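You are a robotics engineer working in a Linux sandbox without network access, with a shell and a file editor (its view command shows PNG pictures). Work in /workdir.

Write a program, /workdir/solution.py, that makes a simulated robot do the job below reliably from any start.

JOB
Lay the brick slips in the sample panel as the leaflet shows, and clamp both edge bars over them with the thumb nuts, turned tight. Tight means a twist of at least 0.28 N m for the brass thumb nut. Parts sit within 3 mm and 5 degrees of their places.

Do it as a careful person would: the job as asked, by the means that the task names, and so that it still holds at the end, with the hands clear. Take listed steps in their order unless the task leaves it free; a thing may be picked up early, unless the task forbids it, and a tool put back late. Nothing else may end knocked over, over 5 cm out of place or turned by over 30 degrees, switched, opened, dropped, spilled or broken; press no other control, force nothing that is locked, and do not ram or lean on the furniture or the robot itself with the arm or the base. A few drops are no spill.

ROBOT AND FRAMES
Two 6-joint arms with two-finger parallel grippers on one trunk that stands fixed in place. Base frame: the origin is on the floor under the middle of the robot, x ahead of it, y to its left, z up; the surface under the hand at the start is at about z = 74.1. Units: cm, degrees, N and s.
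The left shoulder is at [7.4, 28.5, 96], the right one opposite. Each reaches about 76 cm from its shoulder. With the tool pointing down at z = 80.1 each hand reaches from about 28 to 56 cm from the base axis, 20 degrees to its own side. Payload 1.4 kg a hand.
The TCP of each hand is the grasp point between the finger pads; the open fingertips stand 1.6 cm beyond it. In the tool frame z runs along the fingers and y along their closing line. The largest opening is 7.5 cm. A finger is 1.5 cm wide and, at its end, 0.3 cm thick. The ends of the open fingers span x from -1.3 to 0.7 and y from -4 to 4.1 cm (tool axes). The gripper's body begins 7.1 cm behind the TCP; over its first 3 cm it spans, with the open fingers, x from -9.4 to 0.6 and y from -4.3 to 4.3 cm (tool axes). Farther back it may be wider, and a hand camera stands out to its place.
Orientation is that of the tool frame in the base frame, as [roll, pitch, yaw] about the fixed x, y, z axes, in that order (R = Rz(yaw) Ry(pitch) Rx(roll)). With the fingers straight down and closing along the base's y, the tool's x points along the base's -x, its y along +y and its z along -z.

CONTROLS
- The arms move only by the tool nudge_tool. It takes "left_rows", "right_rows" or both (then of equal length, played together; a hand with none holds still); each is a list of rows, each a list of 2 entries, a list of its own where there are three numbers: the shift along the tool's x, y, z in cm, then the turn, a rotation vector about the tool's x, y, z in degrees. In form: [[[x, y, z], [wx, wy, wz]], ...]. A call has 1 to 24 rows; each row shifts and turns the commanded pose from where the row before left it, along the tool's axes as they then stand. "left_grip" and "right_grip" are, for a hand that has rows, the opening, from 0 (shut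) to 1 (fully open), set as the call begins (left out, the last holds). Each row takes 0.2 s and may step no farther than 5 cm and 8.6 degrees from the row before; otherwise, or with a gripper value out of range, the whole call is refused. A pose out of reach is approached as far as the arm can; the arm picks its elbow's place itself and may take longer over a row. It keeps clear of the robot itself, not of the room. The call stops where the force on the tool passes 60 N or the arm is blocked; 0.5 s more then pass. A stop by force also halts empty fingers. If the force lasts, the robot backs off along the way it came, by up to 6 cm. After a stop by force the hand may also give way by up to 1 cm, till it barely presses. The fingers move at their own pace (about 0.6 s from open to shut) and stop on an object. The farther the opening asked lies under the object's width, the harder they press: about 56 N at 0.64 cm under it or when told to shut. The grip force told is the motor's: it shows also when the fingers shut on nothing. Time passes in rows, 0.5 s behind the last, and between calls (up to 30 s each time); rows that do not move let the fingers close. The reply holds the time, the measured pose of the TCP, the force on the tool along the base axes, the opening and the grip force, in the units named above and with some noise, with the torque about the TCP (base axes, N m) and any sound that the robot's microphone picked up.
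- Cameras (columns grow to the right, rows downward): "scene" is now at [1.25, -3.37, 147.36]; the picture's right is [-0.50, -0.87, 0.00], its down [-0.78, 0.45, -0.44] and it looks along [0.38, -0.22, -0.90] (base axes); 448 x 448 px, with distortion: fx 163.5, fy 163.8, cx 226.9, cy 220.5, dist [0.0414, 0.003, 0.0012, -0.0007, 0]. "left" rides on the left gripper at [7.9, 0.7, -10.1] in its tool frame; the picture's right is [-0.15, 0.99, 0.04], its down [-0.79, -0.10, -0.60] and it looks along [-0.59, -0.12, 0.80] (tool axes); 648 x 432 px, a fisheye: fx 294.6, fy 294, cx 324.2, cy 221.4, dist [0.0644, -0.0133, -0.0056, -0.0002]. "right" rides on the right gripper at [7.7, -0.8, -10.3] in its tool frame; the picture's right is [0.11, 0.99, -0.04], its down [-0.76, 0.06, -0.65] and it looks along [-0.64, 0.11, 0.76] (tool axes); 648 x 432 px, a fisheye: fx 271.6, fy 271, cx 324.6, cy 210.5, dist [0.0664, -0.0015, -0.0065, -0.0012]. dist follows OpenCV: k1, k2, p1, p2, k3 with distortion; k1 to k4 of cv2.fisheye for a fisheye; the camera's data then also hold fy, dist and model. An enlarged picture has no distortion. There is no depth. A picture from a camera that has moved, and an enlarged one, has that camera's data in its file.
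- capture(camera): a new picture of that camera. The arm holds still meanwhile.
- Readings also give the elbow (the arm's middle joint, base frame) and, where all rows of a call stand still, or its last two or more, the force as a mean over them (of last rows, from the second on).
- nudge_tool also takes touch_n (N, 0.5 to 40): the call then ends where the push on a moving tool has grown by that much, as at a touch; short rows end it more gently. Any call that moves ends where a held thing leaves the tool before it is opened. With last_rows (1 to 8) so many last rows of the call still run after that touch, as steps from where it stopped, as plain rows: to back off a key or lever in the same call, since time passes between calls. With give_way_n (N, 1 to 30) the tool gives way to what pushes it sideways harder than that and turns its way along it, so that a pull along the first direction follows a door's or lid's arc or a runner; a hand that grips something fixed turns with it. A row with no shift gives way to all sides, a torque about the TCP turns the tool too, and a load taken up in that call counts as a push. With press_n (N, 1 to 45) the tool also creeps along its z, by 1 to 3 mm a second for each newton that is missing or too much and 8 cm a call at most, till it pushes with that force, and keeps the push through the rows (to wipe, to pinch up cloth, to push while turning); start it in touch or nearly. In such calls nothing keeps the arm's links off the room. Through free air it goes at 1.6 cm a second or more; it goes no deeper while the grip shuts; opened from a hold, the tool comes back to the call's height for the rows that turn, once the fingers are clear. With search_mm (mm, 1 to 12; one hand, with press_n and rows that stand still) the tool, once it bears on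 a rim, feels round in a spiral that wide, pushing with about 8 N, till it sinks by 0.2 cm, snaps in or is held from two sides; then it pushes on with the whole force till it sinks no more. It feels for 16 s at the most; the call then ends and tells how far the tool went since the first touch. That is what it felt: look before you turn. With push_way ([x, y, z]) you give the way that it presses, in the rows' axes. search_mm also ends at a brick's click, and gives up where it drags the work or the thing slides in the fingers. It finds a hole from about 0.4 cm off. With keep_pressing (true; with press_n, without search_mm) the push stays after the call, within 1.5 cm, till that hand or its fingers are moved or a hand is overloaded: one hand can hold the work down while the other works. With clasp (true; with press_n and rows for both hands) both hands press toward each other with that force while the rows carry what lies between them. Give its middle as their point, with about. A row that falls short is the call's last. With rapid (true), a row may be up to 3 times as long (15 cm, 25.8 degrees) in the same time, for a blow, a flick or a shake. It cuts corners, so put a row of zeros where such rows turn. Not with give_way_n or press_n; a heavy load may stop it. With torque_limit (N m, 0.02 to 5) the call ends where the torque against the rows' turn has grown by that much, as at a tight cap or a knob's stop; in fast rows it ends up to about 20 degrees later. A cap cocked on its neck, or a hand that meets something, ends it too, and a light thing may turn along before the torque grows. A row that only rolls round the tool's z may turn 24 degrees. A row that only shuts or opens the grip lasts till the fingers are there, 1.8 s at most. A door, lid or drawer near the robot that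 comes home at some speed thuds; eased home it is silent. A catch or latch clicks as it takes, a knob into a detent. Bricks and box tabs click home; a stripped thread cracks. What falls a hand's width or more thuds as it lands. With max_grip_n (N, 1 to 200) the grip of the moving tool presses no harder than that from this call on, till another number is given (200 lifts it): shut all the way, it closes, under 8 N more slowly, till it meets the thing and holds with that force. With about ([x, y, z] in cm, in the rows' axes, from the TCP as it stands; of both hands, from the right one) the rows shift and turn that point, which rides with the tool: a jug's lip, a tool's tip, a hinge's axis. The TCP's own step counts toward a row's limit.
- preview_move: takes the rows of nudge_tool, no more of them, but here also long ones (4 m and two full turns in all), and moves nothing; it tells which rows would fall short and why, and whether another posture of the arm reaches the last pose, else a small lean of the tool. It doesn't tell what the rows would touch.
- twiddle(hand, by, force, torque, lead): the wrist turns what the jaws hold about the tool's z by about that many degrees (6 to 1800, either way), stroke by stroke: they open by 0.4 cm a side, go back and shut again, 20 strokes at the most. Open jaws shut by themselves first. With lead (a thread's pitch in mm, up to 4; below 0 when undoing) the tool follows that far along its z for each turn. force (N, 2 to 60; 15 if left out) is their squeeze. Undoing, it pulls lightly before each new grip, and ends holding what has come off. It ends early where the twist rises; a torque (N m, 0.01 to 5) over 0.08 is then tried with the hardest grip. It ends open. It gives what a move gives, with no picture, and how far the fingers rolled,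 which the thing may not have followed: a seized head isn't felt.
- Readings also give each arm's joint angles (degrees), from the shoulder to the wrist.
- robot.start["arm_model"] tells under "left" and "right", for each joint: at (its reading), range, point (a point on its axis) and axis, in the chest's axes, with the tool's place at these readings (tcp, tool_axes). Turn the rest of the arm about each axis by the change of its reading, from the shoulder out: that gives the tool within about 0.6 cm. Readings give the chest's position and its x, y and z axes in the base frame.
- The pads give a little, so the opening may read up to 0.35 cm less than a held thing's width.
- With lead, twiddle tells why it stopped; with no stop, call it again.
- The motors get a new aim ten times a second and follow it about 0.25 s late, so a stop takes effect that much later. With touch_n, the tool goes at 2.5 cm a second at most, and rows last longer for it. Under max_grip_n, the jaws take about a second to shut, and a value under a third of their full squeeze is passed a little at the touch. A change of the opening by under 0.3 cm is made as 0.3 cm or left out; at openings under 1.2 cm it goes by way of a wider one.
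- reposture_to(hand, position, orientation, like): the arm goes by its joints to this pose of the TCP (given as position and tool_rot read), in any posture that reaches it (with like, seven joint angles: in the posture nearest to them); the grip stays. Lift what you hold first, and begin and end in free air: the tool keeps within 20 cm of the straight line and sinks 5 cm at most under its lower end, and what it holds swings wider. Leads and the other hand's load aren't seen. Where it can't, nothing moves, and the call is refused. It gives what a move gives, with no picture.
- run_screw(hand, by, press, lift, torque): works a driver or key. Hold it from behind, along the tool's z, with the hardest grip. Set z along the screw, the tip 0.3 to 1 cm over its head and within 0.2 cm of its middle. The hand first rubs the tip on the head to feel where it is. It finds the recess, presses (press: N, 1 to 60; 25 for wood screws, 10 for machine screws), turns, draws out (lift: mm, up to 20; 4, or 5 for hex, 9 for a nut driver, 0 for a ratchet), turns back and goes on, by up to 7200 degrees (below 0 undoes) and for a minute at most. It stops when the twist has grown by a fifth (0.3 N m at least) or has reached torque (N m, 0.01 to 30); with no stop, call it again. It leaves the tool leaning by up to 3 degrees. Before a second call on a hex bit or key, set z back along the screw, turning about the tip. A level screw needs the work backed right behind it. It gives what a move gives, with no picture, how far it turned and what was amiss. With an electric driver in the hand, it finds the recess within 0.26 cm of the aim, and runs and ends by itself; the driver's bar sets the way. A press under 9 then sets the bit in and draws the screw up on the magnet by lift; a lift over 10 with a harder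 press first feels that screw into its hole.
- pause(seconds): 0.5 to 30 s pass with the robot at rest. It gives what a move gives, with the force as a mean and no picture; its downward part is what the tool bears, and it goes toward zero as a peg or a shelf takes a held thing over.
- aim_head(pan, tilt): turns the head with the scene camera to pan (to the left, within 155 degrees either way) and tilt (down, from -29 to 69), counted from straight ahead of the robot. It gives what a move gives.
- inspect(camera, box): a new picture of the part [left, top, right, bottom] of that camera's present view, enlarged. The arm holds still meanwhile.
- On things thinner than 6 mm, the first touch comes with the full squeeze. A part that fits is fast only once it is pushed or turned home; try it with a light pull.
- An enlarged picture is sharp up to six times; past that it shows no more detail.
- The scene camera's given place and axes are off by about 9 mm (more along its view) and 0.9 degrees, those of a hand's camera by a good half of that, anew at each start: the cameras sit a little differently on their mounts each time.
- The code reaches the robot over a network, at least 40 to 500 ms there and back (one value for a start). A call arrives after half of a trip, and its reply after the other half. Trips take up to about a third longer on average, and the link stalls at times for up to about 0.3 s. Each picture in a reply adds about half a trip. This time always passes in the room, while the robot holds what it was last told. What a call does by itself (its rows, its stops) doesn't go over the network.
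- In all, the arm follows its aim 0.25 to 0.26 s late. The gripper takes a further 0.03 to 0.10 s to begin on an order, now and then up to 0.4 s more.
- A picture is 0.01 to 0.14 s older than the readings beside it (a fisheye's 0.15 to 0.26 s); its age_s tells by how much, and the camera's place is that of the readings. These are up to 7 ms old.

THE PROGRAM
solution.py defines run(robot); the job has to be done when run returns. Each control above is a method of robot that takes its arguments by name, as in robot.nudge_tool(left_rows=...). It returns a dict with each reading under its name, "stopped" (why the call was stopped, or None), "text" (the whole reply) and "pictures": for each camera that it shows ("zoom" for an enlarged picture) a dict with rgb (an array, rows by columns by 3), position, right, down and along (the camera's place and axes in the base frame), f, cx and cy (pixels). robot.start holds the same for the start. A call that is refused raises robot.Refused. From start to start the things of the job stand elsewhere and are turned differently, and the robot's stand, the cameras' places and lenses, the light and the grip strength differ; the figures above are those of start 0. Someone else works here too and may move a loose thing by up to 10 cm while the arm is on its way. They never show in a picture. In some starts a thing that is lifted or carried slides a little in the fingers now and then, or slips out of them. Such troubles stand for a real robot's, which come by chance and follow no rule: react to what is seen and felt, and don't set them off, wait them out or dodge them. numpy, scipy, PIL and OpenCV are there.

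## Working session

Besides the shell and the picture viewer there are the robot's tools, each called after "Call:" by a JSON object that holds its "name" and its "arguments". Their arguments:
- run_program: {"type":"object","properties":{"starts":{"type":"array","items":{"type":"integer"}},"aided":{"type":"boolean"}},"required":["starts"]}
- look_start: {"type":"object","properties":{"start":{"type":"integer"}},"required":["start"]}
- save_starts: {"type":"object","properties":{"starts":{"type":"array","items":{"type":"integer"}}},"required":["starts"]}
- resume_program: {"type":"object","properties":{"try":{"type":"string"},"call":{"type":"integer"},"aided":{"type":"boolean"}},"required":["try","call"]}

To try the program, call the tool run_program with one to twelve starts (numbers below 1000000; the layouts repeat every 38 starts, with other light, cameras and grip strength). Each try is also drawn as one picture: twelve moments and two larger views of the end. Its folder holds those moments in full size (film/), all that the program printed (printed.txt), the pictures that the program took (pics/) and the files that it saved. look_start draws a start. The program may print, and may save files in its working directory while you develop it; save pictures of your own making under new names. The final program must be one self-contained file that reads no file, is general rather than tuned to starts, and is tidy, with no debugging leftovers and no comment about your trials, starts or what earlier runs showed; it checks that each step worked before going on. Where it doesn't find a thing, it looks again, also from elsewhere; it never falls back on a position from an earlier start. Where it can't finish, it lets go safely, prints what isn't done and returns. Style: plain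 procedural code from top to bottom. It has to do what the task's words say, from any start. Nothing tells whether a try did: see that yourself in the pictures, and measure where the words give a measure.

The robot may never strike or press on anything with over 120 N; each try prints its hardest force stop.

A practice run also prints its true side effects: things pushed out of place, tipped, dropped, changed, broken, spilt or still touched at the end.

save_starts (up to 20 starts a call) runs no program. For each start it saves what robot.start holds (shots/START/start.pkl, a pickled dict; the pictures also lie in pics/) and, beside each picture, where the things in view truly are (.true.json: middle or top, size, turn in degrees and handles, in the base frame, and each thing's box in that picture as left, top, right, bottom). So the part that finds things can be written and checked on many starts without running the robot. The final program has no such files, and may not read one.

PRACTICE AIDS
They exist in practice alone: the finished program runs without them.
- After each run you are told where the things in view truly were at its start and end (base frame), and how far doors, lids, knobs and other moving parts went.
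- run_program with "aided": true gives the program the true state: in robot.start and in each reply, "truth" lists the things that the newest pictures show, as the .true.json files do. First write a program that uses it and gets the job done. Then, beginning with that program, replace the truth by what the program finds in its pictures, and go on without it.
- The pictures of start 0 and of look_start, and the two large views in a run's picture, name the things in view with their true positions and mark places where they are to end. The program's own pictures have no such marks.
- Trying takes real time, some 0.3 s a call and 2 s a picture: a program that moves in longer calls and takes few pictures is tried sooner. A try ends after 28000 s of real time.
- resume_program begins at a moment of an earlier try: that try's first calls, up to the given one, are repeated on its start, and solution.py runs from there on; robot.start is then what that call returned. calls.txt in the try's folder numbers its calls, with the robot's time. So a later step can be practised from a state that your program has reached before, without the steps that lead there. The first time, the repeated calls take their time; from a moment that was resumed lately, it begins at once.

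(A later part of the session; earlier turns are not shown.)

```bash
cd /workdir && cat src/c_survey.py src/d_plan.py | head -c 29500
```

```text
# ---------------------------------------------------------------- finding things

FAR_ABOVE = np.array([1, 0, 1e3])
MAP_BORDER = 80
CLUTTER_HEIGHT = 5.5
LOOKS = {"yellow slip": "yellow", "red slip": "red", "half slip": "red", "edge bar": "grey", "thumb nut": "brass"}
# What a part must show at least: its weakest side, its fit, the share of it in view and the share in its colour.
SIGNS = {"yellow slip": (0.03, 0.35, 0.65, 0.9), "red slip": (0.03, 0.35, 0.65, 0.95), "half slip": (0.25, 0.5, 0.75, 0.9),
         "edge bar": (0.03, 0.58, 0.65, 0.7), "thumb nut": (0.03, 0.62, 0.9, 0.15)}


def plan_view(pictures):
    """Joins pictures taken from one place into one that looks straight down. At the height of
    the parts' tops it has two pixels to each cell of the map."""
    eye, cell, level = pictures[0]["camera"][:3, 3], MAP_CELL / 2, table_height() + 1.4
    points = xyz(*np.indices(2 * np.array(MAP_SHAPE))) * cell + (*MAP_CORNER, level)
    rgb, usable = np.zeros(points.shape, np.uint8), np.zeros(points.shape[:2], np.uint8)
    for picture in pictures:
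        pixels = project(picture, points)
        seen = sample(cv2.erode(picture["usable"], disc(2), borderValue=0), pixels) > 0
        rgb[seen], usable[seen] = sample(picture["rgb"], pixels)[seen], 1
    cy, cx = (eye[:2] - MAP_CORNER) / cell
    view = prepared(dict(rgb=rgb, position=eye, right=(0, 1, 0), down=(1, 0, 0), along=(0, 0, -1),
                         f=(eye[2] - level) / cell, cx=cx, cy=cy))
    view["usable"] = cv2.erode(usable, disc(3))
    blot(view, TRUNK, 5)
    return view


def edge_maps(view):
    """Maps of how clear an edge there is, for normals 15 degrees apart."""
    slope, maps = np.stack(np.gradient(view["channels"], axis=(0, 1)), -1), []
    for angle in np.radians(np.arange(0, 180, 15)):
        across, along = length(slope @ (np.cos(angle), np.sin(angle))), length(slope @ (np.sin(angle), -np.cos(angle)))
        clear = np.where(view["usable"], across ** 2 / (across ** 2 + 4 * along ** 2 + 0.02 ** 2), 0.2)
        maps.append(np.pad(cv2.GaussianBlur(np.float32(clear), (0, 0), 1.2)[::2, ::2], MAP_BORDER))
    return maps


def best_places(maps, edges, turns, where=True, least=0.0):
    """Tries a flat edge model all over the map. Gives the poses where it matches, the best first.
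    Even the weakest of its four sides has to be clearer than least."""
    best, best_turn = np.zeros((2, *MAP_SHAPE))
    normals = np.degrees(np.arctan2(edges[:, 7], edges[:, 6]))
    sides = np.round(normals / 90).astype(int) % 4
    for turn in turns:
        clear = np.zeros((4, *MAP_SHAPE), np.float32)
        cells = np.round(apply(pose(turn=(0, 0, turn)), edges[:, :3]) / MAP_CELL).astype(int) + MAP_BORDER
        for (x, y, _), normal, side in zip(cells, normals, sides):
            clear[side] += maps[round((normal + turn) / 15) % 12][x:x + MAP_SHAPE[0], y:y + MAP_SHAPE[1]]
        clear /= np.bincount(sides)[:, None, None]
        score = clear.mean(0) * (clear.min(0) > least) * where
        best, best_turn = np.maximum(best, score), np.where(score > best, turn, best_turn)
    peak = (best == cv2.dilate(best, disc(5))) & (best > 0)
    return pose(xyz(*map_points()[peak].T, table_height()), xyz(z=best_turn[peak]))[np.argsort(-best[peak])]


def head_view(robot):
    """The table as the head camera sees it, from a row of enlarged pictures."""
    lens, pictures = robot.start["pictures"]["scene"], []
    width = int(0.84 * lens["f"])
    top = int(lens["cy"] - 0.42 * width)
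    for left in np.linspace(0, lens["rgb"].shape[1] - width, 4).astype(int).tolist():
        picture = prepared(robot.inspect(camera="scene", box=[left, top, left + width, top + width])["pictures"]["zoom"])
        pictures.append(dict(picture, camera=world["head error"] @ picture["camera"]))
    return plan_view(pictures)


def on_map(view, image):
    """What an image of the view shows at each cell of the table top."""
    return sample(np.float32(image), project(view, xyz(*np.moveaxis(map_points(), -1, 0), table_height())))


def table_colour(view):
    bare = (on_map(view, view["usable"]) > 0.9) & world["table"] & (world["room"] > 2)
    if bare.sum() < 100:
        raise Trouble("the table is not in sight")
    return np.percentile(on_map(view, view["channels"])[bare], 40, axis=0)


def colours(view):
    """The view's channels against the grey of the panel, whatever the camera's colour cast."""
    return cv2.GaussianBlur(view["channels"], (0, 0), 1) - table_colour(view) + world["table tint"]


def has_colour(kind, colour):
    light, warm, red = np.moveaxis(colour, -1, 0)
    if LOOKS[kind] == "grey":
        return (light < 0) & (np.hypot(warm + 0.04, 1.5 * (red + 0.01)) < 0.1)
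    if LOOKS[kind] == "red":
        return (red > 0.07) & (red > 0.62 * warm)
    return (warm > 0.06) & (red < 0.62 * warm)


def guess_panel(maps):
    return best_places(maps, panel_edges(FAR_ABOVE)[::3], np.arange(-180, 0, 2))[0]


def set_scale(scale):
    """A larger kit lies farther from the head camera."""
    world["panel"][:3, 3] = world["head"] + (world["panel"][:3, 3] - world["head"]) * scale / world["scale"]
    world.update({"scale": scale, "table height": world["panel"][2, 3]})


def find_panel(robot):
    """Finds the panel. That it lies level gives the error of the head camera's axes, and the
    table's rough height gives a rough scale."""
    view = head_view(robot)
    maps, eye, fits = edge_maps(view), view["camera"][:3, 3], []
    for world["scale"] in np.arange(0.88, 1.16, 0.03):
        fits.append((*fit(view, guess_panel(maps), panel_edges, (0.7, 0.7, 1.5, 0.7, 0.7, 1)), world["scale"]))
    panel, score, world["scale"] = max(fits, key=lambda found: found[1])
    if score < 0.4:
        raise Trouble("the panel is not in sight")
    world["table tint"] = table_colour(view) - top_colour(view, "panel", panel)
    error = pose(eye, np.degrees(np.cross(panel[:3, 2], (0, 0, 1)))) @ pose(-eye)
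    world.update({"panel": error @ panel, "head": eye, "head error": error})
    set_scale(world["scale"] * (eye[2] - table_height()) / (eye[2] - world["panel"][2, 3]))


def find_leaflets(view):
    """The standing leaflets, each as the four corners of its foot and the two of its ridge."""
    colour, tint = on_map(view, colours(view)), world["table tint"][1:]
    paper = (length(colour[..., 1:] - 0.17 * tint) < 0.36 * length(tint)) & (colour[..., 0] > -0.25)
    paper &= (on_map(view, view["usable"]) > 0.9) & ~map_patch(apply(world["panel"], corners("panel", 1.2)))
    leaflets = []
    for outline in cv2.findContours(cv2.morphologyEx(np.uint8(paper), cv2.MORPH_OPEN, np.ones((3, 3))), cv2.RETR_EXTERNAL, cv2.CHAIN_APPROX_SIMPLE)[0]:
        hull = MAP_CORNER + MAP_CELL * cv2.approxPolyDP(cv2.convexHull(outline), 2.5, True)[:, 0, ::-1]
        if cv2.contourArea(outline) * MAP_CELL ** 2 > 80 and hull[:, 0].min() > 35:
            sides = np.roll(hull, -1, 0) - hull
            front = np.argmax(sides[:, 1] - 2 * np.abs(sides[:, 0]) - 3 * (hull[:, 0] + sides[:, 0] / 2))
            along = xyz(*sides[front]) / length(sides[front])
            back = np.cross(along, (0, 0, 1)) * np.clip(length(sides[front]), 38, 50)
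            profile = np.array([0 * back, 0.46 * back, 0.23 * back + xyz(z=0.63 * length(back))])
            leaflets.append(xyz(*hull[front], table_height()) + np.r_[profile, profile + xyz(*sides[front])])
    return leaflets


def share(view, mask, kind, T):
    """How much of a part's top lies on the mask."""
    return sample(np.float32(mask), top_pixels(view, kind, T)).mean()


def footprint(kind, T, margin=0.0):
    return map_patch(apply(T, corners(kind, margin)))


def candidates(view, lenience):
    """What has the outline and the colour of a part, as (score, kind, pose), the best first."""
    maps, colour, found = edge_maps(view), colours(view), []
    near = length(map_points() - world["panel"][:2, 3]) < 70
    for kind in filter(is_missing, KINDS):
        least_clear, least_score, least_seen, least_coloured = SIGNS[kind]
        coloured, edges = has_colour(kind, colour) & (view["usable"] > 0), part_edges(kind, FAR_ABOVE, False)
        where = near & (cv2.blur(np.float32(coloured), (13, 13))[::2, ::2] > 0.7 * least_coloured)
        for guess in best_places(maps, edges, np.arange(0, 1 if kind == "thumb nut" else 180, 3), where, least_clear)[:16]:
            T, score = fit(view, guess, lambda _: edges, (0.4, 0.4, 0.5, 0, 0, 2 * (kind != "thumb nut")))
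            seen = share(view, view["usable"], kind, T)
            if score + lenience > least_score and seen > least_seen and share(view, coloured, kind, T) > least_coloured * seen:
                found.append((score + 0.3 * seen, kind, T))
    return sorted(found, key=lambda candidate: -candidate[0])


def add_part(part):
    """Notes a loose part, if one of its kind is missing and it isn't one that is known already."""
    kind, cells = part["kind"], footprint(part["kind"], part["pose"])
    seated = [footprint(SEATS[seat][0], world["panel"] @ T, 0.6) for seat, T in world["seated"].items() if LOOKS[SEATS[seat][0]] == LOOKS[kind]]
    loose = [footprint(other["kind"], other["pose"]) for other in world["parts"] if LOOKS[other["kind"]] == LOOKS[kind]]
    if is_missing(kind) and all((cells & np.any(known, 0)).sum() < most * cells.sum() for known, most in ((seated, 0.8), (loose, 0.3))):
        world["parts"].append(part)


def find_parts(view, lenience=0.0):
    """Notes the loose parts in a view. One that lies on the panel is nearer the camera by its height."""
    for _, kind, T in candidates(view, lenience):
        support = np.percentile(panel_heights()[footprint(kind, T, -0.6)], [20, 80]).mean()
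        ray = apply(T, xyz(z=size_of(kind)[2])) - view["camera"][:3, 3]
        add_part({"kind": kind, "pose": pose(ray / ray[2] * (table_height() + support - T[2, 3])) @ T, "perched": support > 0})


def map_table(view):
    """Maps the bare table, and as clutter the leaflets and whatever else is not of the kit."""
    colour, tint = colours(view), world["table tint"][1:]
    smooth = length(np.concatenate(np.gradient(colour, axis=(0, 1)), -1)) < 0.02
    seen = on_map(view, view["usable"]) > 0.9
    bare = seen & (on_map(view, smooth & (colour[..., 1:] @ tint > 0.5 * tint @ tint)) > 0.9)
    panel = footprint("panel", world["panel"], 4)
    kit = np.any([footprint(part["kind"], part["pose"], 2.6) for part in world["parts"]] + [panel], 0)
    _, labels = cv2.connectedComponents(cv2.morphologyEx(np.uint8(bare | panel), cv2.MORPH_OPEN, disc(3)))
    top = np.uint8(map_patch(map_points()[labels == map_value(labels, world["panel"][:3, 3])]))
    things = cv2.morphologyEx(np.uint8(seen & ~bare & ~kit) & cv2.erode(top, disc(5 / MAP_CELL)), cv2.MORPH_OPEN, disc(2))
    world["table"], world["clutter"] = (bare | kit) & (cv2.erode(top, disc(2)) > 0), CLUTTER_HEIGHT * things
    for leaflet in world["leaflets"]:
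        rise = leaflet[2] - leaflet[0]
        height = rise[2] * (1 - np.abs((map_points() - leaflet[2, :2]) @ rise[:2]) / (rise[:2] @ rise[:2]))
        world["clutter"] = np.maximum(world["clutter"], map_patch(leaflet) * height)


def survey(robot):
    """Brings all that is known of the table up to date from the head camera. What is hidden from
    it, or still shows its colour, stays where it was."""
    view = head_view(robot)
    guesses = (world["panel"], guess_panel(edge_maps(view)))
    panel, score = max((fit(view, guess, panel_edges, (0.5, 0.5, 0, 0, 0, 1)) for guess in guesses), key=lambda found: found[1])
    if score > 0.3 and not is_within(gap(world["panel"], panel), 0.3, 1, 0.6):
        world["panel"] = panel
    world["leaflets"] = find_leaflets(view)
    for leaflet in world["leaflets"]:
        blot(view, leaflet, 3)
    colour = colours(view)
    possible = {kind: has_colour(kind, colour) | (view["usable"] == 0) for kind in KINDS}

    def presence(kind, T):
        return share(view, possible[kind], kind, T) / SIGNS[kind][3]

    world["seated"] = {seat: T for seat, T in world["seated"].items() if presence(SEATS[seat][0], world["panel"] @ T) > 0.25}
    known, world["parts"] = world["parts"], []
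    find_parts(view)
    for part in known:
        if presence(part["kind"], part["pose"]) > 0.8:
            add_part(part)
    map_table(view)


# ---------------------------------------------------------------- free space

# Maps of the table have x along their rows and y along their columns.
MAP_CORNER, MAP_CELL, MAP_SHAPE = np.array([-10.0, -100.0]), 0.4, (280, 440)
# The robot's trunk, and the front, side and top of the zone that its controller keeps the arms out of.
TRUNK = np.array([(x, y, z) for x in (-10, 13.5) for y in (-40.5, 40.5) for z in (70, 92)])
TRUNK_ZONE, TRUNK_ZONE_FLOOR = np.array([16.3, 44.6, 87.5]), 78
TRAVEL_HEIGHT = 8.5


def map_points():
    return MAP_CORNER + MAP_CELL * np.moveaxis(np.indices(MAP_SHAPE), 0, -1)


def map_value(grid, points):
    cell = np.clip(np.round((points[..., :2] - MAP_CORNER) / MAP_CELL).astype(int), 0, np.array(MAP_SHAPE) - 1)
    return grid[cell[..., 0], cell[..., 1]]


def map_patch(points):
    """The cells under a convex body."""
    cells = np.int32(np.round((points[:, :2] - MAP_CORNER) / MAP_CELL))[:, ::-1]
    return cv2.fillConvexPoly(np.zeros(MAP_SHAPE, np.uint8), cv2.convexHull(np.ascontiguousarray(cells)), 1) > 0


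def disc(radius):
    return cv2.getStructuringElement(cv2.MORPH_ELLIPSE, (2 * round(radius) + 1,) * 2)


def heights_of(bodies):
    return np.max([map_patch(body) * (body[:, 2].max() - table_height()) for body in bodies], 0)


def panel_heights():
    return heights_of([apply(world["panel"] @ T, corners(kind)) for kind, T in panel_solids() + [("panel", np.eye(4))]])


def map_obstacles(without=None):
    """Maps the height of everything over the table, as it is and with a margin round it."""
    loose = [apply(part["pose"], corners(part["kind"])) for part in world["parts"] if part is not without]
    shoulders = [shoulder(hand) + xyz((-4, 4, 4, -4), (-4, -4, 4, 4), 4) for hand in SIDE]
    heights = np.maximum(heights_of(loose + shoulders + [TRUNK]), np.maximum(world["clutter"], panel_heights() if "panel" in world else 0))
    world["heights"], world["heights with margin"] = heights, cv2.dilate(heights, disc(1.6 / MAP_CELL))
    world["room"] = (cv2.distanceTransform(np.uint8(heights == 0), cv2.DIST_L2, 5) - 0.5) * MAP_CELL


def room_round(kind, T):
    """How far a part at each of these poses would be from the nearest other thing."""
    x, y, _ = corners(kind)[2]
    footprint = xyz(*np.meshgrid(np.linspace(-x, x, int(2 + 1.3 * x)), np.linspace(-y, y, int(2 + y)))).reshape(-1, 3)
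    return map_value(world["room"], apply(T, footprint)).min(-1)


def finger_points(opening):
    outline = [(0.6, 0.3, 1.6), (-0.8, 0.3, 1.5), (-2.0, 0.2, -0.3), (0.7, 0.5, 0), (-3.9, 0.3, -3.4), (0.7, 2.0, -4.7)]
    return np.array([(x, way * (y + opening / 2), z) for way in (-1, 1) for x, y, z in outline])


def body_points(hand, T, joints, opening):
    """The outermost points of the camera (four), the gripper and the wrist's motors, for each hand pose."""
    gripper = [(x, way * y, z) for x in (-9.4, -4.4, 0.6) for way in (-1, 1) for y, z in ((opening / 2 + 2.55, -5), (4.3, -7.3))]
    gripper += [(1.5, 0, -4), (1.2, 0, -8), (2.5, 0, -19)]
    camera = [arms[hand]["mount"][:3, 3] + (x, y, z) for x, z in ((0.9, 0.7), (2.4, -1.2)) for y in (-1.2, 1.2)]
    motors = [(-11, y, z) for y, z in ((0, 3), (0, -3), (3, 0), (-3, 0))] + [(x, y, z) for x, z in ((-5, 0), (-4, -8), (4, -8), (4, 2)) for y in (-4, 4)]
    wrist = pose(apply(T, [-WRIST_TO_TCP])[:, 0], xyz(z=-SIDE[hand] * joints[:, 0])) @ pose(turn=xyz(y=joints[:, 1:4].sum(1)))
    return np.concatenate([apply(T, camera + gripper), apply(wrist, motors)], 1)


def room_to_trunk(hand, joints, opening, sink):
    """How far the hand, as its joints read, stays out of the zone round the trunk."""
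    T = link_poses(hand, joints)[-1]
    points = np.concatenate([body_points(hand, T, joints, opening), apply(T, finger_points(opening))], 1)
    beyond = xyz(points[..., 0], np.abs(points[..., 1]), points[..., 2] - sink) - TRUNK_ZONE
    beyond[:, :4] += 1
    return np.maximum(beyond.max(-1), TRUNK_ZONE_FLOOR - points[..., 2]).min(-1)


def strain(hand, T, opening=FULL_OPENING, sink=0.5):
    """How awkward each hand pose is: infinite where it is out of reach or would touch something.
    The arm may have to be commanded lower by sink."""
    joints, spare = readings_for(hand, T)
    leeway = np.minimum(joints - JOINT_RANGE[:, 0], JOINT_RANGE[:, 1] - joints).min(-1)
    fine = (spare > 0.25) & (leeway > 2)
    cost = np.full(spare.shape, np.inf)
    T, joints, spare, leeway = T[fine], joints[fine], spare[fine], leeway[fine]
    fingers, body = apply(T, finger_points(opening)), body_points(hand, T, joints, opening)
    finger_room = (fingers[..., 2] - map_value(world["heights"], fingers)).min(-1) - table_height()
    body_room = (body[..., 2] - map_value(world["heights with margin"], body)).min(-1) - table_height()
    near, trunk_room = T[:, 0, 3] < 36, np.full(len(T), 9.0)
    trunk_room[near] = room_to_trunk(hand, joints[near], opening, sink)
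    awkward = (4 * np.exp(-spare) + 3 * np.exp(-leeway / 6) + np.maximum(spare - 30, 0) / 4
               + 6 * np.exp(-np.abs(body_room) / 1.2) + 7 * np.exp(-np.abs(trunk_room)))
    for barred in arms[hand]["barred"]:
        unlike = (((T - barred) / [0.35, 0.35, 0.35, 6]) ** 2).sum((1, 2))
        awkward = np.where(unlike < 0.4, np.inf, np.maximum(awkward, 15 * np.exp(-unlike)))
    cost[fine] = np.where((finger_room > -0.25) & (body_room > 0.8) & (trunk_room > 0.3), awkward, np.inf)
    return cost


def tip_pose(place, yaw=0, tilt=0, roll=0):
    """The hand with its fingertips at a place, pointing ahead along yaw by tilt from straight down."""
    return pose(place, xyz(z=yaw)) @ pose(turn=-xyz(y=tilt)) @ pose(turn=xyz(z=roll)) @ DOWN @ pose(-FINGERTIP)


def to_polar(hand, T):
    """A hand pose as seen from the shoulder: bearing, radius, height and turn from straight down."""
    tip = apply(T, FINGERTIP) - shoulder(hand)
    bearing = np.degrees(np.arctan2(tip[1], tip[0]))
    return np.r_[bearing, length(tip[:2]), tip[2], turn_of(pose(turn=(0, 0, -bearing)) @ T @ DOWN)]


def from_polar(hand, polar):
    swing = pose(shoulder(hand), xyz(z=polar[..., 0]))
    return swing @ pose(xyz(polar[..., 1], 0, polar[..., 2]), polar[..., 3:]) @ DOWN @ pose(-FINGERTIP)


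def lifted(T):
    """A hand pose raised to the height for travel."""
    tip_height = (T @ np.r_[FINGERTIP, 1])[..., 2] - table_height()
    return raised(T, np.maximum(TRAVEL_HEIGHT - tip_height, 0))


def sweep(hand, stops):
    """Closely spaced hand poses through stops given in polar form."""
    legs = []
    for start, end in zip(stops, stops[1:]):
        count = int(1 + length((end - start) / [3.5, 3, 2, 7, 7, 7]))
        legs.append(start + (end - start) * np.arange(1, count + 1)[:, None] / count)
    return from_polar(hand, np.vstack(legs))


def route(hand, start, goal, opening):
    """A free way from one hand pose to another: up, round the shoulder, and down."""
    first, last = to_polar(hand, lifted(start)), to_polar(hand, lifted(goal))
    detours = [[]]
    for rise in (0, 6):
        for radius in (48, 40, 32, 25):
            for upright in (1, 0):
                detours.append([np.r_[end[0], radius, max(first[2], last[2]) + rise, end[3:] * upright] for end in (first, last)])
    costs = []
    for detour in detours:
        strains = strain(hand, sweep(hand, [first] + detour + [last]), opening)
        tight_start = np.isfinite(strains).argmax()
        costs.append(100 * tight_start + (strains[tight_start:] + 1).sum())
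    if min(costs) > 1000:
        raise Trouble("there is no free way for the arm")
    return sweep(hand, [to_polar(hand, start), first] + detours[np.argmin(costs)] + [last, to_polar(hand, goal)])


# ---------------------------------------------------------------- choosing grips

# How far the fingertips go below a part's top, and where along it they may hold it. A long slip
# is held toward the end nearer the hand's camera, so that this end stays in view.
GRIP_DEPTH = {"yellow slip": 0.9, "red slip": 0.9, "half slip": 0.8, "edge bar": 0.75, "thumb nut": 1.15}
GRIP_PLACES = {"yellow slip": (3.2, 4.5), "red slip": (3.2, 4.5), "half slip": (0.5, -1.5, 2.5),
               "edge bar": (0.5, -1.5, 2.5), "thumb nut": (0,)}
# Tilted farther than this, the shut fingers touch with their slippery backs instead of their pads.
PAD_TILT = 43


def variety(count):
    """Chance costs, which make a step go another way after it has failed."""
    return world["chance"].uniform(0, min(world["failures"], 3), count)


def grips_for(kind):
    """Hand poses in a part's frame, and how poor a grip each is."""
    turns, tilts = (0, 180), (-20, -10, 0, 10, 18, 25, 31, 36)
    if kind == "thumb nut":
        turns, tilts = np.arange(0, 360, 15), tilts + (40, 44, 47, 50)
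    turn, tilt, place = (a.ravel() for a in np.meshgrid(turns, tilts, GRIP_PLACES[kind]))
    tip = xyz(-place, 0, SIZE[kind][2] - GRIP_DEPTH[kind]) * world["scale"] + xyz(z=0.5 * np.abs(np.sin(np.radians(tilt))))
    return pose(turn=xyz(z=turn)) @ tip_pose(tip, 0, tilt), (tilt / 20) ** 2 + 0.5 * np.abs(place - GRIP_PLACES[kind][0])


def same_looks(kind):
    """The turns that leave a part as it was."""
    return pose(turn=xyz(z=np.arange(0, 360, 15 if kind == "thumb nut" else 180)))


def opening_for(kind):
    return min(size_of(kind)[1] + 1.5, FULL_OPENING)


def grip_strain(hand, T, opening, sink=0.5):
    """The strain of going down to hand poses from the height for travel."""
    cost = strain(hand, T, opening, sink)
    cost[cost < np.inf] += 0.5 * strain(hand, lifted(T[cost < np.inf]), opening)
    return cost


def seat_strain(hand, kind, seats, grips):
    """For each grip: the least strain of seating the part with it, and the seat and pose for that."""
    choices = [(seat, seat_pose(seat) @ turn) for seat in seats for turn in same_looks(kind)]
    hands = raised(world["panel"] @ np.array([T for _, T in choices])[:, None] @ grips, 1.0)
    costs = grip_strain(hand, hands, size_of(kind)[1])
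    if kind == "thumb nut":
        for swing in (-25, 25):
            costs += strain(hand, hands @ pose(turn=(0, 0, swing)), size_of(kind)[1])
        costs[:, slant(grips) > 1] = np.inf
    # Each arm takes the seats on its own side first.
    costs += np.array([[-0.15 * SIDE[hand] * (world["panel"][:3, :3] @ T[:3, 3])[1]] for _, T in choices])
    return costs.min(0), [choices[i] for i in costs.argmin(0)]


def free_spots(kind):
    """Poses on the bare table where a part can be put down for a new grip."""
    turns = (0,) if kind == "thumb nut" else np.arange(0, 360, 30)
    x, y, turn = (a.ravel() for a in np.meshgrid(np.arange(20, 62, 3), np.arange(-66, 45, 3), turns))
    spots = pose(xyz(x, y, table_height()), xyz(z=turn))
    return spots[(room_round(kind, spots) > 1.8) & map_value(world["table"], apply(spots, corners(kind))).all(1)]


def plan_move(part, away_from=None):
    """The best next move for a part, straight to a seat or to a spot from which it can be seated:
    (cost, hand, grip, seat or None, pose there). With away_from, it only makes room for that part."""
    kind = part["kind"]
    map_obstacles(part)
    grips, poor = grips_for(kind)
    take, put, plans = {}, {}, []
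    for hand in SIDE:
        take[hand] = poor + grip_strain(hand, part["pose"] @ grips, opening_for(kind)) + variety(len(grips)) + variety(1)
        put[hand], where = seat_strain(hand, kind, open_seats(kind), grips)
        best = np.argmin(take[hand] + put[hand] + poor)
        plans.append(((take[hand] + put[hand] + poor)[best], hand, grips[best], *where[best]))
    spots = free_spots(kind)
    if away_from:
        plans, spots = [(np.inf, None, None, None, None)], spots[length(spots[:, :3, 3] - away_from["pose"][:3, 3]) > 30]
    if min(plan[0] for plan in plans) > 6 and len(spots) and np.isfinite(list(take.values())).any():
        there = {hand: grip_strain(hand, spots[:, None] @ grips, opening_for(kind)) for hand in SIDE}
        onward = np.min([(there[hand] + 2 * poor + put[hand]).min(1) for hand in SIDE], 0)
        by_second_spot = [(there[hand] + poor + (there[hand] + onward[:, None]).min(0)).min(1) + 6 for hand in SIDE]
        onward = np.min([onward] + by_second_spot, 0) + 0.03 * length(spots[:, :3, 3] - part["pose"][:3, 3])
        for hand in SIDE:
            total = take[hand] + there[hand] + onward[:, None] + 6
            spot, best = np.unravel_index(total.argmin(), total.shape)
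            plans.append((total[spot, best], hand, grips[best], None, spots[spot]))
    return min(plans, key=lambda plan: plan[0])


def best_press(hand, part, shift):
    """The least strain of drawing a part along, and the hand's pose in the part's frame for that.
    The fingertips press ahead of the middle, so that the part trails straight."""
    size, way = size_of(part["kind"]), shift @ part["pose"][:3, :3]
    foremost = way * ((size[:2] / 2 - 1.2) / (np.abs(way[:2]) + 1e-9)).min()
    bearing = to_polar(hand, tip_pose(part["pose"][:3, 3]))[0]
    ahead, yaw, tilt, roll = (a.ravel() for a in np.meshgrid((0.25, 1), (bearing, 0), (-30, -15, 0, 15, 30, PAD_TILT, 50, 58, 64), np.arange(-105, 106, 15)))
    presses = tip_pose(apply(part["pose"], ahead[:, None] * foremost + xyz(z=size[2])), yaw, tilt, roll)
    cost = sum(grip_strain(hand, pose(share * shift) @ presses, 0, 3) for share in (0, 0.5, 1)) / 3
    cost += ahead + (tilt / 40) ** 2 + 5 * (tilt > PAD_TILT) + (roll / 120) ** 2 + variety(len(cost))
    return cost.min(), inv(part["pose"]) @ presses[cost.argmin()]


def plan_slide(part):
    """The first stroke of sliding a part, under the shut fingers, to where it can be gripped:
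    (cost, hand, the hand's pose in the part's frame, shift)."""
    kind, start = part["kind"], part["pose"]
    map_obstacles(part)

    def strokes(step, lengths):
        angle, far = np.meshgrid(np.radians(np.arange(0, 360, step)), lengths)
        return xyz(far * np.cos(angle), far * np.sin(angle)).reshape(-1, 3)

    def tightness(before, shifts):
        way = pose(before[:, None] + shifts[:, None] * np.linspace(0.1, 1, 10)[:, None]) @ start
        room = room_round(kind, way)
        free = (room.min(1) > min(0.5, room_round(kind, start) - 0.1)) & (room[:, -1] > 0.5)
        on_table = way[:, -1, 0, 3] > min(start[0, 3] - 0.1, 22)
        return np.where(free & on_table, length(shifts) * (0.15 + 0.5 * np.exp(-room).mean(1)), np.inf)

    first, second = strokes(6, (1.5, 3, 5, 8, 11, 15, 19, 23, 28)), strokes(45, (0, 3, 6, 10))[7:]
    cost = tightness(0 * first, first)
    first, cost = np.repeat(first[cost < np.inf], len(second), 0), np.repeat(cost[cost < np.inf], len(second))
    second = np.resize(second, first.shape)
    cost = cost + tightness(first, second) + 0.7 * second.any(1) + variety(len(cost))
    first, second, cost = first[cost < np.inf], second[cost < np.inf], cost[cost < np.inf]
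    ends, index = np.unique(np.round((first + second) / [1, 2, 1]) * [1, 2, 1], axis=0, return_inverse=True)
    grips, poor = grips_for(kind)
    there = (pose(ends) @ start)[:, None] @ grips[poor < 2]
    cost += np.min([(grip_strain(hand, there, opening_for(kind) + 1) + poor[poor < 2]).min(1) for hand in SIDE], 0)[index]

    plans = [(np.inf, None, None, None)]
    for _ in range(30):
        if not np.isfinite(cost).any():
            break
        best = cost.argmin()
        shift = first[best] * min(1, 12 / length(first[best]))
        for hand in SIDE:
            effort, press = best_press(hand, part, shift)
            plans.append((effort + cost[best], hand, press, shift))
        cost[length(first - first[best]) < 0.1 * length(first[best])] = np.inf
    return min(plans, key=lambda plan: plan[0])
```

```bash
cd /workdir && cat src/e_arm.py
```

```text
# ---------------------------------------------------------------- moving an arm

def note(hand, reply):
    """Keeps an arm's readings. The first joint has play, so it trails its motor."""
    arm, read = arms[hand], pose(reply[hand + "_position"])
    read[:3, :3] = Rotation.from_euler("xyz", reply[hand + "_tool_rot"], degrees=True).as_matrix()
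    joints = joints_for(hand, read)[0]
    swung = joints[0] - arm.get("joints", joints)[0]
    arm.update(read=read, joints=joints, opening=reply[hand + "_opening"], twist=reply[hand + "_wrist_torque"][2],
               trail=np.clip(arm.get("trail", 0) - swung / BASE_PLAY, -1, 1))


def hand_pose(hand, then=None):
    """Where the fingers are now, or were at earlier readings."""
    arm = arms[hand]
    readings = then or arm
    return true_pose(hand, arm["errors"], readings["joints"] + [readings["trail"] * BASE_PLAY, 0, 0, 0, 0, 0])


def commanded(hand):
    """Where the motors are sent: beyond the aim by what friction holds each joint back, and by
    what it gives under the force that the fingertips are to push with."""
    arm = arms[hand]
    joints = joints_for(hand, arm["aim"])[0]
    tips = (link_poses(hand, joints + np.eye(7, 6))[-1] @ pose(FINGERTIP))[:, :3, 3]
    torques = (tips[:6] - tips[6]) @ arm["push"] / np.radians(100)
    return link_poses(hand, joints + arm["drag"] + JOINT_GIVE * torques)[-1]


def send(robot, hand, aims, opening=None, push=(0, 0, 0), **options):
    """Leads the arm through the aims, which are poses as it reads them. Tells whether it got
    through without a stop."""
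    arm, rows = arms[hand], []
    for aim in aims:
        before, change = commanded(hand), joints_for(hand, aim)[0] - joints_for(hand, arm["aim"])[0]
        full = JOINT_DRAG * [1, to_polar(hand, aim)[1] / 45, 1, 1, 1, 1]
        arm.update(aim=aim, drag=np.clip(arm["drag"] + 3 * change, -full, full), push=np.clip(push, arm["push"] - 2, arm["push"] + 2))
        step = inv(before) @ commanded(hand)
        turn = turn_of(step)
        count = int(1 + max(length(step[:3, 3]) / 4.5, length(turn) / (24 if options.get("rapid") else 8)))
        rows += [[(step[:3, 3] / count @ pose(turn=turn * i / count)[:3, :3]).tolist(), (turn / count).tolist()] for i in range(count)]
    if opening is not None:
        options[hand + "_grip"] = float(min(opening / FULL_OPENING, 1))
    for first in range(0, len(rows), 24):
        reply = robot.nudge_tool(**{hand + "_rows": rows[first:first + 24]}, **options)
        note(hand, reply)
        if reply["stopped"] or "out of reach" in reply["text"]:
            arm.update(aim=arm["read"], push=np.zeros(3))
            if "robot's body" in reply["text"]:
                arm["barred"].append(hand_pose(hand))
            return False
    return True


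def set_opening(robot, hand, opening, **options):
    send(robot, hand, [arms[hand]["aim"]] * 6, opening, **options)


def move(robot, hand, goal, **options):
    """Moves the hand straight by what lies between it and the goal. Of the lead that the aim
    already has, only so much is kept, which bounds the push on anything in the way."""
    arm, bound = arms[hand], np.repeat([0.6, 2], 3)
    lead = gap(arm["read"], arm["aim"])
    step = gap(hand_pose(hand), goal) + np.clip(lead, -bound, bound) - lead
    count = int(1 + length(step[:3]) / 1.2)
    return send(robot, hand, [stepped(arm["aim"], step * share) for share in np.linspace(0.2 / count, 1, count + 1)], **options)


def settle(robot, hand, goal, across, height, turn, tries=5):
    """Corrects the hand's pose until it is near enough to the goal."""
    for _ in range(tries):
        miss = gap(hand_pose(hand), goal)
        if is_within(miss, across, height, turn):
            return True
        move(robot, hand, goal if abs(miss[2]) > height else raised(goal, -miss[2]))
    return is_within(gap(hand_pose(hand), goal), across, height, turn)


def travel(robot, hand, goal, opening=None):
    """Takes the hand to the goal over everything on the table."""
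    arm = arms[hand]
    way = route(hand, hand_pose(hand), goal, arm["opening"] if opening is None else opening)
    arm["aim"] = arm["read"]
    through = send(robot, hand, link_poses(hand, readings_for(hand, way)[0])[-1], opening)
    arm["aim"] = arm["read"]
    if not through or not settle(robot, hand, goal, 0.9, 0.9, 3, 3):
        raise Trouble("the arm did not arrive")


def park(robot, hand):
    """Swings the arm aside, clear of the other arm and of the head camera's view."""
    rest = from_polar(hand, np.array([100 * SIDE[hand], 26, 0, 0, 0, 0]))
    if length(gap(hand_pose(hand), rest)[:3]) > 5:
        travel(robot, hand, rest)


# ---------------------------------------------------------------- the hand cameras

def look(robot, hand):
    """A picture by the hand's camera, with the hand itself and the lens's rim masked."""
    picture, T = prepared(robot.capture(camera=hand)["pictures"][hand]), hand_pose(hand)
    picture["camera"] = T @ arms[hand]["mount"]
    rows, columns = np.indices(picture["usable"].shape)
    picture["usable"][np.hypot(columns - picture["cx"], rows - picture["cy"]) > 1.08 * picture["f"]] = 0
    for finger in finger_points(arms[hand]["opening"]).reshape(2, -1, 3):
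        finger = np.vstack([finger, finger[-2:] + [(-2.5, 0, -4), (0, 0.5, -2.4)]])
        face = finger * [1, 0, 1] + xyz(y=np.sign(finger[0, 1]) * arms[hand]["opening"] / 2)
        blot(picture, apply(T, np.vstack([finger, face])), 4)
    for y in np.arange(-12, 12, 2):
        blot(picture, apply(T, [(0.7, y + dy, z) for dy in (0, 2) for z in (-6.8, -11)]), 4)
    return picture


def find_mount(robot, hand):
    """Measures where the camera sits on the hand, from the outline of the open fingers."""
    picture = prepared(robot.capture(camera=hand)["pictures"][hand])
    picture["camera"] = inv(arms[hand]["read"]) @ picture["camera"]
    fingers, score = fit(picture, np.eye(4), finger_edges, (0.7, 0.6, 0.7, 0.06, 0.06, 0.3))
    return score, inv(fingers) @ picture["camera"]


def calibration_views(hand):
    """Varied hand poses from which the camera sees much of the panel."""
    side, views = SIDE[hand], []
    for along, across, height, yaw, tilt in ((8, -2, 17, -20, 0), (12, 2, 10, -75, 0), (-4, -3, 9, -85, 20), (-6, -4, 10, -10, 10),
                                             (13, -3, 9, 35, -10), (11, 3, 9, 0, 30), (4, -5, 9, -120, -5), (15, -4, 7, -30, 0)):
        middle = world["panel"][:3, 3] + (across, side * along, height)
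        toward = (shoulder(hand) - middle) * [1, 1, 0]
        choices = tip_pose(middle + np.arange(0, 14, 2)[:, None] * toward / length(toward), side * yaw, tilt)
        views += list(choices[strain(hand, choices) < 2][:1])
    return views


def show_panel(robot, hand):
    """Shows the panel to a hand's camera from several sides, and keeps the pictures and readings."""
    arm, best, sights = arms[hand], 0, []
    map_obstacles()
    for view in calibration_views(hand):
        travel(robot, hand, view, FULL_OPENING)
        if best < 0.72:
            score, mount = find_mount(robot, hand)
            if score > best:
                best, arm["mount"] = score, mount
        sights.append({"joints": arm["joints"], "trail": arm["trail"], "picture": look(robot, hand)})
    park(robot, hand)
    arm["sights"] = sights


def solve_errors(hand):
    """Works out from the pictures of the panel where the fingers truly are for given readings."""
    arm = arms[hand]

    def misses(unknowns):
        arm["errors"] = unknowns * ERROR_SPREAD
        rows = [gap(hand_pose(hand, sight), T) / np.repeat([0.08, 0.15], 3) for sight, T in seen]
        return np.concatenate(rows + [unknowns])

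    solution = np.zeros(len(ERROR_SPREAD))
    for shift, turn in ((1.2, 2.5), (0.5, 1.0), (0.2, 0.4)):
        seen = []
        for sight in arm["sights"]:
            T, picture = hand_pose(hand, sight), sight["picture"]
            picture["camera"] = T @ arm["mount"]
            panel, score = fit(picture, world["panel"], panel_edges, [shift] * 3 + [turn] * 3, apply(inv(world["panel"]), T[:3, 3]))
            if score > 0.35:
                seen.append((sight, world["panel"] @ inv(panel) @ T))
        if len(seen) < 2:
            raise Trouble(f"the {hand} hand's camera does not find the panel")
        solution = least_squares(misses, solution, loss="soft_l1", f_scale=3, max_nfev=15).x
        misses(solution)
```

```bash
cd /workdir && cat src/f_skills.py
```

```text
# ---------------------------------------------------------------- handling parts

FOUND = 0.42


def fit_panel(picture, hand, guess):
    """The panel's pose as this arm sees it."""
    near = apply(inv(guess), hand_pose(hand)[:3, 3])
    for shift, turn in ((0.2, 0.5), (0.7, 1.0)):
        panel, score = fit(picture, guess, panel_edges, (shift, shift, 0.2, 0.4, 0.4, turn), near)
        if score > 0.3:
            return panel
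    raise Trouble("the panel is not where it was")


def sight_part(robot, hand, part, shift, turn):
    """Brings a loose part's pose up to date from the hand's camera."""
    picture, tilt = look(robot, hand), 4 if part.get("perched") else 0.4
    spread = np.array([shift, shift, 0.15 + 0.2 * shift, tilt, tilt, turn])
    fits = []
    for widening in (1, 1.6, 2.5, 0.5):
        fits.append(fit_part(picture, part["kind"], part["pose"], widening * spread))
        T, score = max(fits, key=lambda found: found[1])
        if score > 0.6:
            break
    if score < FOUND:
        forget(part)
        raise Trouble(f"the {part['kind']} is not where it was")
    part["pose"] = T


def check_grip(hand, kind):
    if abs(arms[hand]["opening"] + 0.12 - size_of(kind)[1]) > 0.45:
        raise Trouble(f"the {kind} is not in the fingers")


def sight_load(robot, hand, high_up=False):
    """Measures how the part sits in the fingers. The smallest change that explains the picture
    is taken, the more so close to the panel: a turn between the pads first, then a slide. Gives
    the picture, with the part masked."""
    load, picture = arms[hand]["load"], look(robot, hand)
    kind, pads = load["kind"], apply(inv(load["pose"]), FINGERTIP - (0, 0, 0.4))
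    check_grip(hand, kind)
    changes = [((0.006, 0.003, 0.003, 0.05, 2, 0.05), 0), ((0.25, 0.05, 0.18, 0.4, 3, 0.3), 0.005 if high_up else 0.06),
               ((1.2, 0.1, 0.5, 1.5, 8, 0.5), 0.08)]
    if kind == "thumb nut":
        changes[1:] = [((0.2, 0.2, 0.05, 0.5, 0.5, 0), 0.04)]
    best, seen = 0.25, hand_pose(hand) @ load["pose"]
    for spread, margin in changes:
        T, score = fit_part(picture, kind, hand_pose(hand) @ load["pose"], spread, pads)
        if score > best + margin:
            best, seen = score, T
        if best > max(load["score"] - 0.12, 0.52) and (margin or not high_up):
            break
    if best < 0.3 and kind != "thumb nut":
        raise Trouble(f"the {kind} sits badly in the fingers")
    load.update(pose=inv(hand_pose(hand)) @ seen, score=max(load["score"], best))
    blot(picture, apply(seen, corners(kind)), 4)
    return picture


def grasp(robot, hand, part, grip):
    """Goes down to a loose part by sight and shuts the fingers on it."""
    kind = part["kind"]
    travel(robot, hand, raised(part["pose"] @ grip, 6), opening_for(kind))
    sight_part(robot, hand, part, 0.8, 3)
    move(robot, hand, raised(part["pose"] @ grip, 2.2))
    sight_part(robot, hand, part, 0.25, 1)
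    goal = part["pose"] @ grip
    settle(robot, hand, raised(goal, 2.2), 0.25, 1.2, 1.5)
    move(robot, hand, goal, touch_n=25)
    for across in (0.6, 0.2 if kind == "thumb nut" else 0.35):
        too_low = max(gap(hand_pose(hand), goal)[2], 0)
        settle(robot, hand, raised(goal, -too_low - 0.15), across, 0.32, 2, 5)
    if not is_within(gap(hand_pose(hand), raised(goal, -0.3)), 0.6, 0.65, 3):
        raise Trouble(f"the fingers do not get round the {kind}")
    set_opening(robot, hand, 0)
    check_grip(hand, kind)


def pick_up(robot, hand, part, grip):
    grasp(robot, hand, part, grip)
    held = inv(hand_pose(hand)) @ part["pose"]
    held[1, 3] = 0
    arms[hand]["load"] = {"kind": part["kind"], "pose": held, "score": 0}
    forget(part)
    move(robot, hand, raised(hand_pose(hand), 4))
    sight_load(robot, hand, high_up=True)


def open_and_leave(robot, hand, width):
    """Takes the strain off the arm, opens just enough to let go, and rises."""
    send(robot, hand, [arms[hand]["read"]] * 5, width + 0.45)
    arms[hand]["load"] = None
    move(robot, hand, raised(hand_pose(hand), 5.5))


def line_up(robot, hand, panel, target, across):
    """Brings the held part to a pose in free air, given in the panel's frame, by sight. Gives
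    the panel's pose as last seen."""
    load = arms[hand]["load"]
    move(robot, hand, panel @ target @ inv(load["pose"]))
    for _ in range(4):
        panel = fit_panel(sight_load(robot, hand), hand, panel)
        miss = gap(hand_pose(hand) @ load["pose"], panel @ target)
        if is_within(miss, across, 0.4, 3) and abs(miss[5]) * size_of(load["kind"])[0] < 100 * across:
            break
        settle(robot, hand, panel @ target @ inv(load["pose"]), 0.8 * across, 0.33, 0.6, 4)
    return panel


def carry_over(robot, hand, target):
    """Brings the held part well above a pose in the panel's frame. Gives the panel's pose as seen."""
    load = arms[hand]["load"]
    travel(robot, hand, world["panel"] @ raised(target, 3.8) @ inv(load["pose"]))
    panel = fit_panel(sight_load(robot, hand, high_up=True), hand, world["panel"])
    settle(robot, hand, panel @ raised(target, 3.8) @ inv(load["pose"]), 0.25, 0.9, 1)
    return panel


def sight_seated(robot, hand, kind, panel, target, doubt):
    """Looks at a part just let go. Gives the panel's pose, the part's pose on it, and whether
    resting on the pocket's rim explains the picture better, by doubt, than lying flat."""
    picture = look(robot, hand)
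    around = dict(picture, usable=picture["usable"].copy())
    blot(around, apply(panel @ target, corners(kind, 0.3)), 2)
    panel = fit_panel(around, hand, panel)
    stances = [(np.eye(4), 0)]
    for out in [(1, 0, 0), (-1, 0, 0), (0, 1, 0), (0, -1, 0)] * (kind != "edge bar"):
        slope = np.degrees(0.74 / abs(size_of(kind) @ out))
        stances.append((pose(0.42 * np.array(out) + (0, 0, 0.37), slope * np.cross(out, (0, 0, 1))), doubt))
    fits = [fit_part(picture, kind, panel @ target @ stance, (0.1, 0.1, 0.02, 0.1, 0.1, 0.6), loose=False) for stance, _ in stances]
    best = np.argmax([score - handicap for (_, score), (_, handicap) in zip(fits, stances)])
    if fits[best][1] < 0.3:
        raise Trouble(f"the {kind} is not seen in its place")
    return panel, inv(panel) @ fits[best][0], best > 0


def bed_in(robot, hand, seat, panel, target, grip):
    """Rubs a slip to and fro under the fingertips, which takes it off its pocket's rim, and checks
    that a slip or bar lies flat in its seat."""
    kind, T, way = SEATS[seat][0], target, (panel @ target)[:3, 0]
    touch = raised(grip, size_of(kind)[2] - apply(grip, FINGERTIP)[2])
    for doubt in (0.12, 0.18, 0.25):
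        if kind != "edge bar":
            set_opening(robot, hand, 0)
            draw(robot, hand, panel @ T @ touch, [far * way / length(way) for far in (0.8, -1.6)])
        panel, T, perched = sight_seated(robot, hand, kind, panel, target, doubt)
        if not perched:
            world["seated"][seat] = T
            return
        way = gap(panel @ T, panel @ target)[:3] * [1, 1, 0]
    raise Trouble(f"the {kind} rests on the rim of its pocket")


def seat_load(robot, hand, seat, target):
    """Lowers the held slip or bar into its seat and lets go."""
    load = arms[hand]["load"]
    kind, panel = load["kind"], carry_over(robot, hand, target)
    mouth, across = (2.35, 0.1) if kind == "edge bar" else (1.3, 0.14)
    for _ in range(4):
        panel = line_up(robot, hand, panel, raised(target, mouth), across)
        # With a deep grip the fingertips come down on the ribs before the slip reaches the floor.
        tips = apply(inv(load["pose"]), finger_points(0))[:, 2].min()
        rest = 0 if kind == "edge bar" else max(0.75 * world["scale"] - tips, 0)
        for above in [*np.linspace(mouth, rest - 0.1, round(2 * mouth) + 1)[1:], rest - 0.1]:
            goal = panel @ raised(target, above) @ inv(load["pose"])
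            if not move(robot, hand, goal, touch_n=25) or gap(goal, hand_pose(hand))[2] > 0.7:
                break
        panel = fit_panel(sight_load(robot, hand), hand, panel)
        miss = apply(inv(panel @ target) @ hand_pose(hand) @ load["pose"], corners(kind)[:4]) - corners(kind)[:4]
        if miss[:, 2].max() < rest + 0.35 and np.abs(miss[:, :2].mean(0)).max() < 0.25:
            break
    else:
        move(robot, hand, raised(hand_pose(hand), 4))
        raise Trouble(f"the {kind} does not go into its place")
    open_and_leave(robot, hand, size_of(kind)[1])
    bed_in(robot, hand, seat, panel, target, inv(load["pose"]))


def set_down(robot, hand, spot):
    """Puts the held part on a free spot of the table."""
    load = arms[hand]["load"]
    travel(robot, hand, raised(spot, 4) @ inv(load["pose"]))
    check_grip(hand, load["kind"])
    with suppress(Trouble):
        sight_load(robot, hand)
    move(robot, hand, raised(spot, 1.5) @ inv(load["pose"]))
    move(robot, hand, raised(spot, -0.3) @ inv(load["pose"]), touch_n=25)
    world["parts"].append({"kind": load["kind"], "pose": spot})
    open_and_leave(robot, hand, size_of(load["kind"])[1] + 1)


def draw(robot, hand, touch, shifts, force=7):
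    """Presses the shut fingers down at a pose, draws them along and rises. Gives how far they went."""
    arm, ramp = arms[hand], 1 + force // 2
    move(robot, hand, raised(touch, 1.2))
    move(robot, hand, raised(touch, -0.2), touch_n=25)
    going = send(robot, hand, [arm["aim"]] * ramp, push=xyz(z=-force))
    for shift in shifts:
        aims = [pose(share * shift) @ arm["aim"] for share in np.linspace(0, 1, int(5 + length(shift) / 0.7))]
        going = going and send(robot, hand, aims, push=force * (0.6 * shift / length(shift) - xyz(z=1)))
    send(robot, hand, [arm["aim"]] * ramp)
    gone = apply(hand_pose(hand) - touch, FINGERTIP) * [1, 1, 0]
    move(robot, hand, raised(hand_pose(hand), 5.5))
    return gone


def slide(robot, hand, part, press, shift):
    """Draws a part over the table under the shut fingers."""
    travel(robot, hand, raised(part["pose"] @ press, 5), 0)
    sight_part(robot, hand, part, 0.8, 3)
    before = part["pose"]
    force = 7 if slant(before @ press) < 35 else 14 + 2 * world["failures"]
    part["pose"] = pose(draw(robot, hand, before @ press, [shift], force)) @ before
    sight_part(robot, hand, part, 1.0, 8)
    if length(gap(before, part["pose"])[:2]) < 0.3 * length(shift):
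        raise Trouble(f"the {part['kind']} does not slide")


# ---------------------------------------------------------------- the thumb nuts

# The twist that counts as tight and the twist aimed at, in N m beyond that of a nut running free.
TIGHT, TWIST_AIM = 0.3, 0.4
# The least and the most turning that brings a nut down on its bar.
NUT_RUN = (1100, 2900)
NUT_GRIP = tip_pose((-0.25, 0, 0.65))


def round_nut(hand, nut, turns):
    """The hand's poses round a nut at these angles."""
    return nut @ pose(turn=xyz(z=turns)) @ inv(arms[hand]["load"]["pose"])


def widest_stroke(hand, nut, grip):
    """The longest run of angles, clockwise, through which the hand turns easily round a nut."""
    turns = np.arange(360, -180, -6)
    cost = strain(hand, raised(nut, 0.4) @ pose(turn=xyz(z=turns)) @ grip, opening_for("thumb nut"))
    windows = [slice(first, first + count) for first in range(60) for count in (25, 21, 17, 13, 9, 5)]
    return turns[min(windows, key=lambda window: cost[window].max() + 150 / len(cost[window]))]


def swing(robot, hand, nut, turns, opening, **options):
    aims = link_poses(hand, readings_for(hand, round_nut(hand, nut, turns))[0])[-1]
    return send(robot, hand, aims, opening, **options)


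def start_nut(robot, hand, seat, turns):
    """Sets the held nut on its stud and turns it until a light pull does not lift it off. Gives
    the pose of its seat as this arm sees it."""
    arm, target = arms[hand], seat_pose(seat) @ pose(turn=(0, 0, turns[0]))
    panel = carry_over(robot, hand, target)
    for aside in ((0, 0), (0, 0), (0.25, 0), (-0.25, 0), (0, 0.25), (0, -0.25)):
        panel = line_up(robot, hand, panel, pose((*aside, 1.6)) @ target, 0.12)
        for above in (1.1, 0.7, 0.35):
            move(robot, hand, panel @ pose((*aside, above)) @ target @ inv(arm["load"]["pose"]), touch_n=25)
        nut = panel @ pose(xyz(*aside)) @ seat_pose(seat)
        swing(robot, hand, raised(nut, 0.4), turns[1:], 0, torque_limit=0.4)
        height = hand_pose(hand)[2, 3]
        send(robot, hand, [arm["read"]] * 6, push=xyz(z=5))
        holds = hand_pose(hand)[2, 3] < height + 0.5
        send(robot, hand, [arm["aim"]] * 3)
        if holds:
            return panel @ seat_pose(seat)
        swing(robot, hand, raised(nut, 2.2), np.r_[[turns[-1]] * 3, turns[::-1]], 0)
    raise Trouble("the thumb nut does not take the thread")


def fresh_grip(robot, hand, nut, turns):
    """Opens round a nut, turns back to the start of the stroke, shuts again and takes up the play."""
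    now = turns[length(gap(hand_pose(hand), round_nut(hand, nut, turns))[:, 3:]).argmin()]
    back = np.linspace(now, turns[0], int(2 + (turns[0] - now) / 17))
    swing(robot, hand, nut, np.r_[now, now, back], opening_for("thumb nut"), rapid=True)
    settle(robot, hand, round_nut(hand, nut, turns[0]), 0.4, 0.45, 3, 3)
    swing(robot, hand, nut, turns[0] - np.r_[0, 0, 0, 0, 3], 0)
    check_grip(hand, "thumb nut")


def tighten(robot, hand, nut, turns, running):
    """Turns a nut on in small steps until the twist is reached or the pads slip. Tells whether it is tight."""
    fresh_grip(robot, hand, nut, turns)
    twists = [0, 0]
    for turn in np.arange(turns[0] - 5, max(turns[-1], turns[0] - 50), -2.5):
        swing(robot, hand, nut, [turn], 0)
        twists.append(arms[hand]["twist"] - running)
        steady = np.convolve(twists, np.ones(3) / 3, "valid")
        runs_free, slips = len(steady) > 2 and steady[-1] < 0.1, steady[-1] < steady.max() - 0.07
        if steady[-1] > TWIST_AIM or runs_free or slips:
            break
    return steady.max() > TIGHT


def run_down(robot, hand, seat, nut, turns, turned):
    """Runs a nut, already turned so far, down its stud stroke by stroke and turns it tight."""
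    arm, running = arms[hand], []
    arm["load"] = {"kind": "thumb nut", "pose": inv(NUT_GRIP)}
    part = {"kind": "thumb nut", "pose": world["panel"] @ seat_pose(seat)}
    world["parts"].append(part)
    try:
        for turned in range(turned, NUT_RUN[1], np.ptp(turns)):
            fresh_grip(robot, hand, nut, turns)
            if turned < NUT_RUN[0]:
                free = swing(robot, hand, nut, turns[2::2], 0, torque_limit=0.35, rapid=True)
            else:
                free = swing(robot, hand, nut, turns[1:], 0, torque_limit=0.22)
            if free and arm["twist"] < np.median(running + [arm["twist"]]) + 0.12:
                running.append(arm["twist"])
            elif tighten(robot, hand, nut, turns, np.median(running or [0.1])):
                forget(part)
                world["seated"][seat] = seat_pose(seat)
                return
        raise Trouble("the thumb nut does not come tight")
    finally:
        open_and_leave(robot, hand, opening_for("thumb nut"))


def screw_on(robot, hand, seat):
    """Screws the held nut onto its stud."""
    load = arms[hand]["load"]
    load["pose"] = pose(load["pose"][:3, 3]) @ DOWN
    turns = widest_stroke(hand, world["panel"] @ seat_pose(seat), inv(load["pose"]))
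    run_down(robot, hand, seat, start_nut(robot, hand, seat, turns), turns, np.ptp(turns))


def finish_in_place(robot, hand, seat, target, grip):
    """Goes back to a part that lies at its seat, and beds it in or turns it tight."""
    kind = SEATS[seat][0]
    if kind == "thumb nut":
        turns = widest_stroke(hand, world["panel"] @ seat_pose(seat), NUT_GRIP)
        target, grip = seat_pose(seat), pose(turn=(0, 0, turns[0])) @ NUT_GRIP
    travel(robot, hand, raised(world["panel"] @ target @ grip, 5.5), opening_for(kind))
    panel = fit_panel(look(robot, hand), hand, world["panel"])
    if kind == "thumb nut":
        for above in (3, 0.3):
            settle(robot, hand, raised(panel @ target @ grip, above), 0.3, 0.5, 2)
        run_down(robot, hand, seat, panel @ target, turns, NUT_RUN[0])
    else:
        bed_in(robot, hand, seat, panel, target, grip)
```

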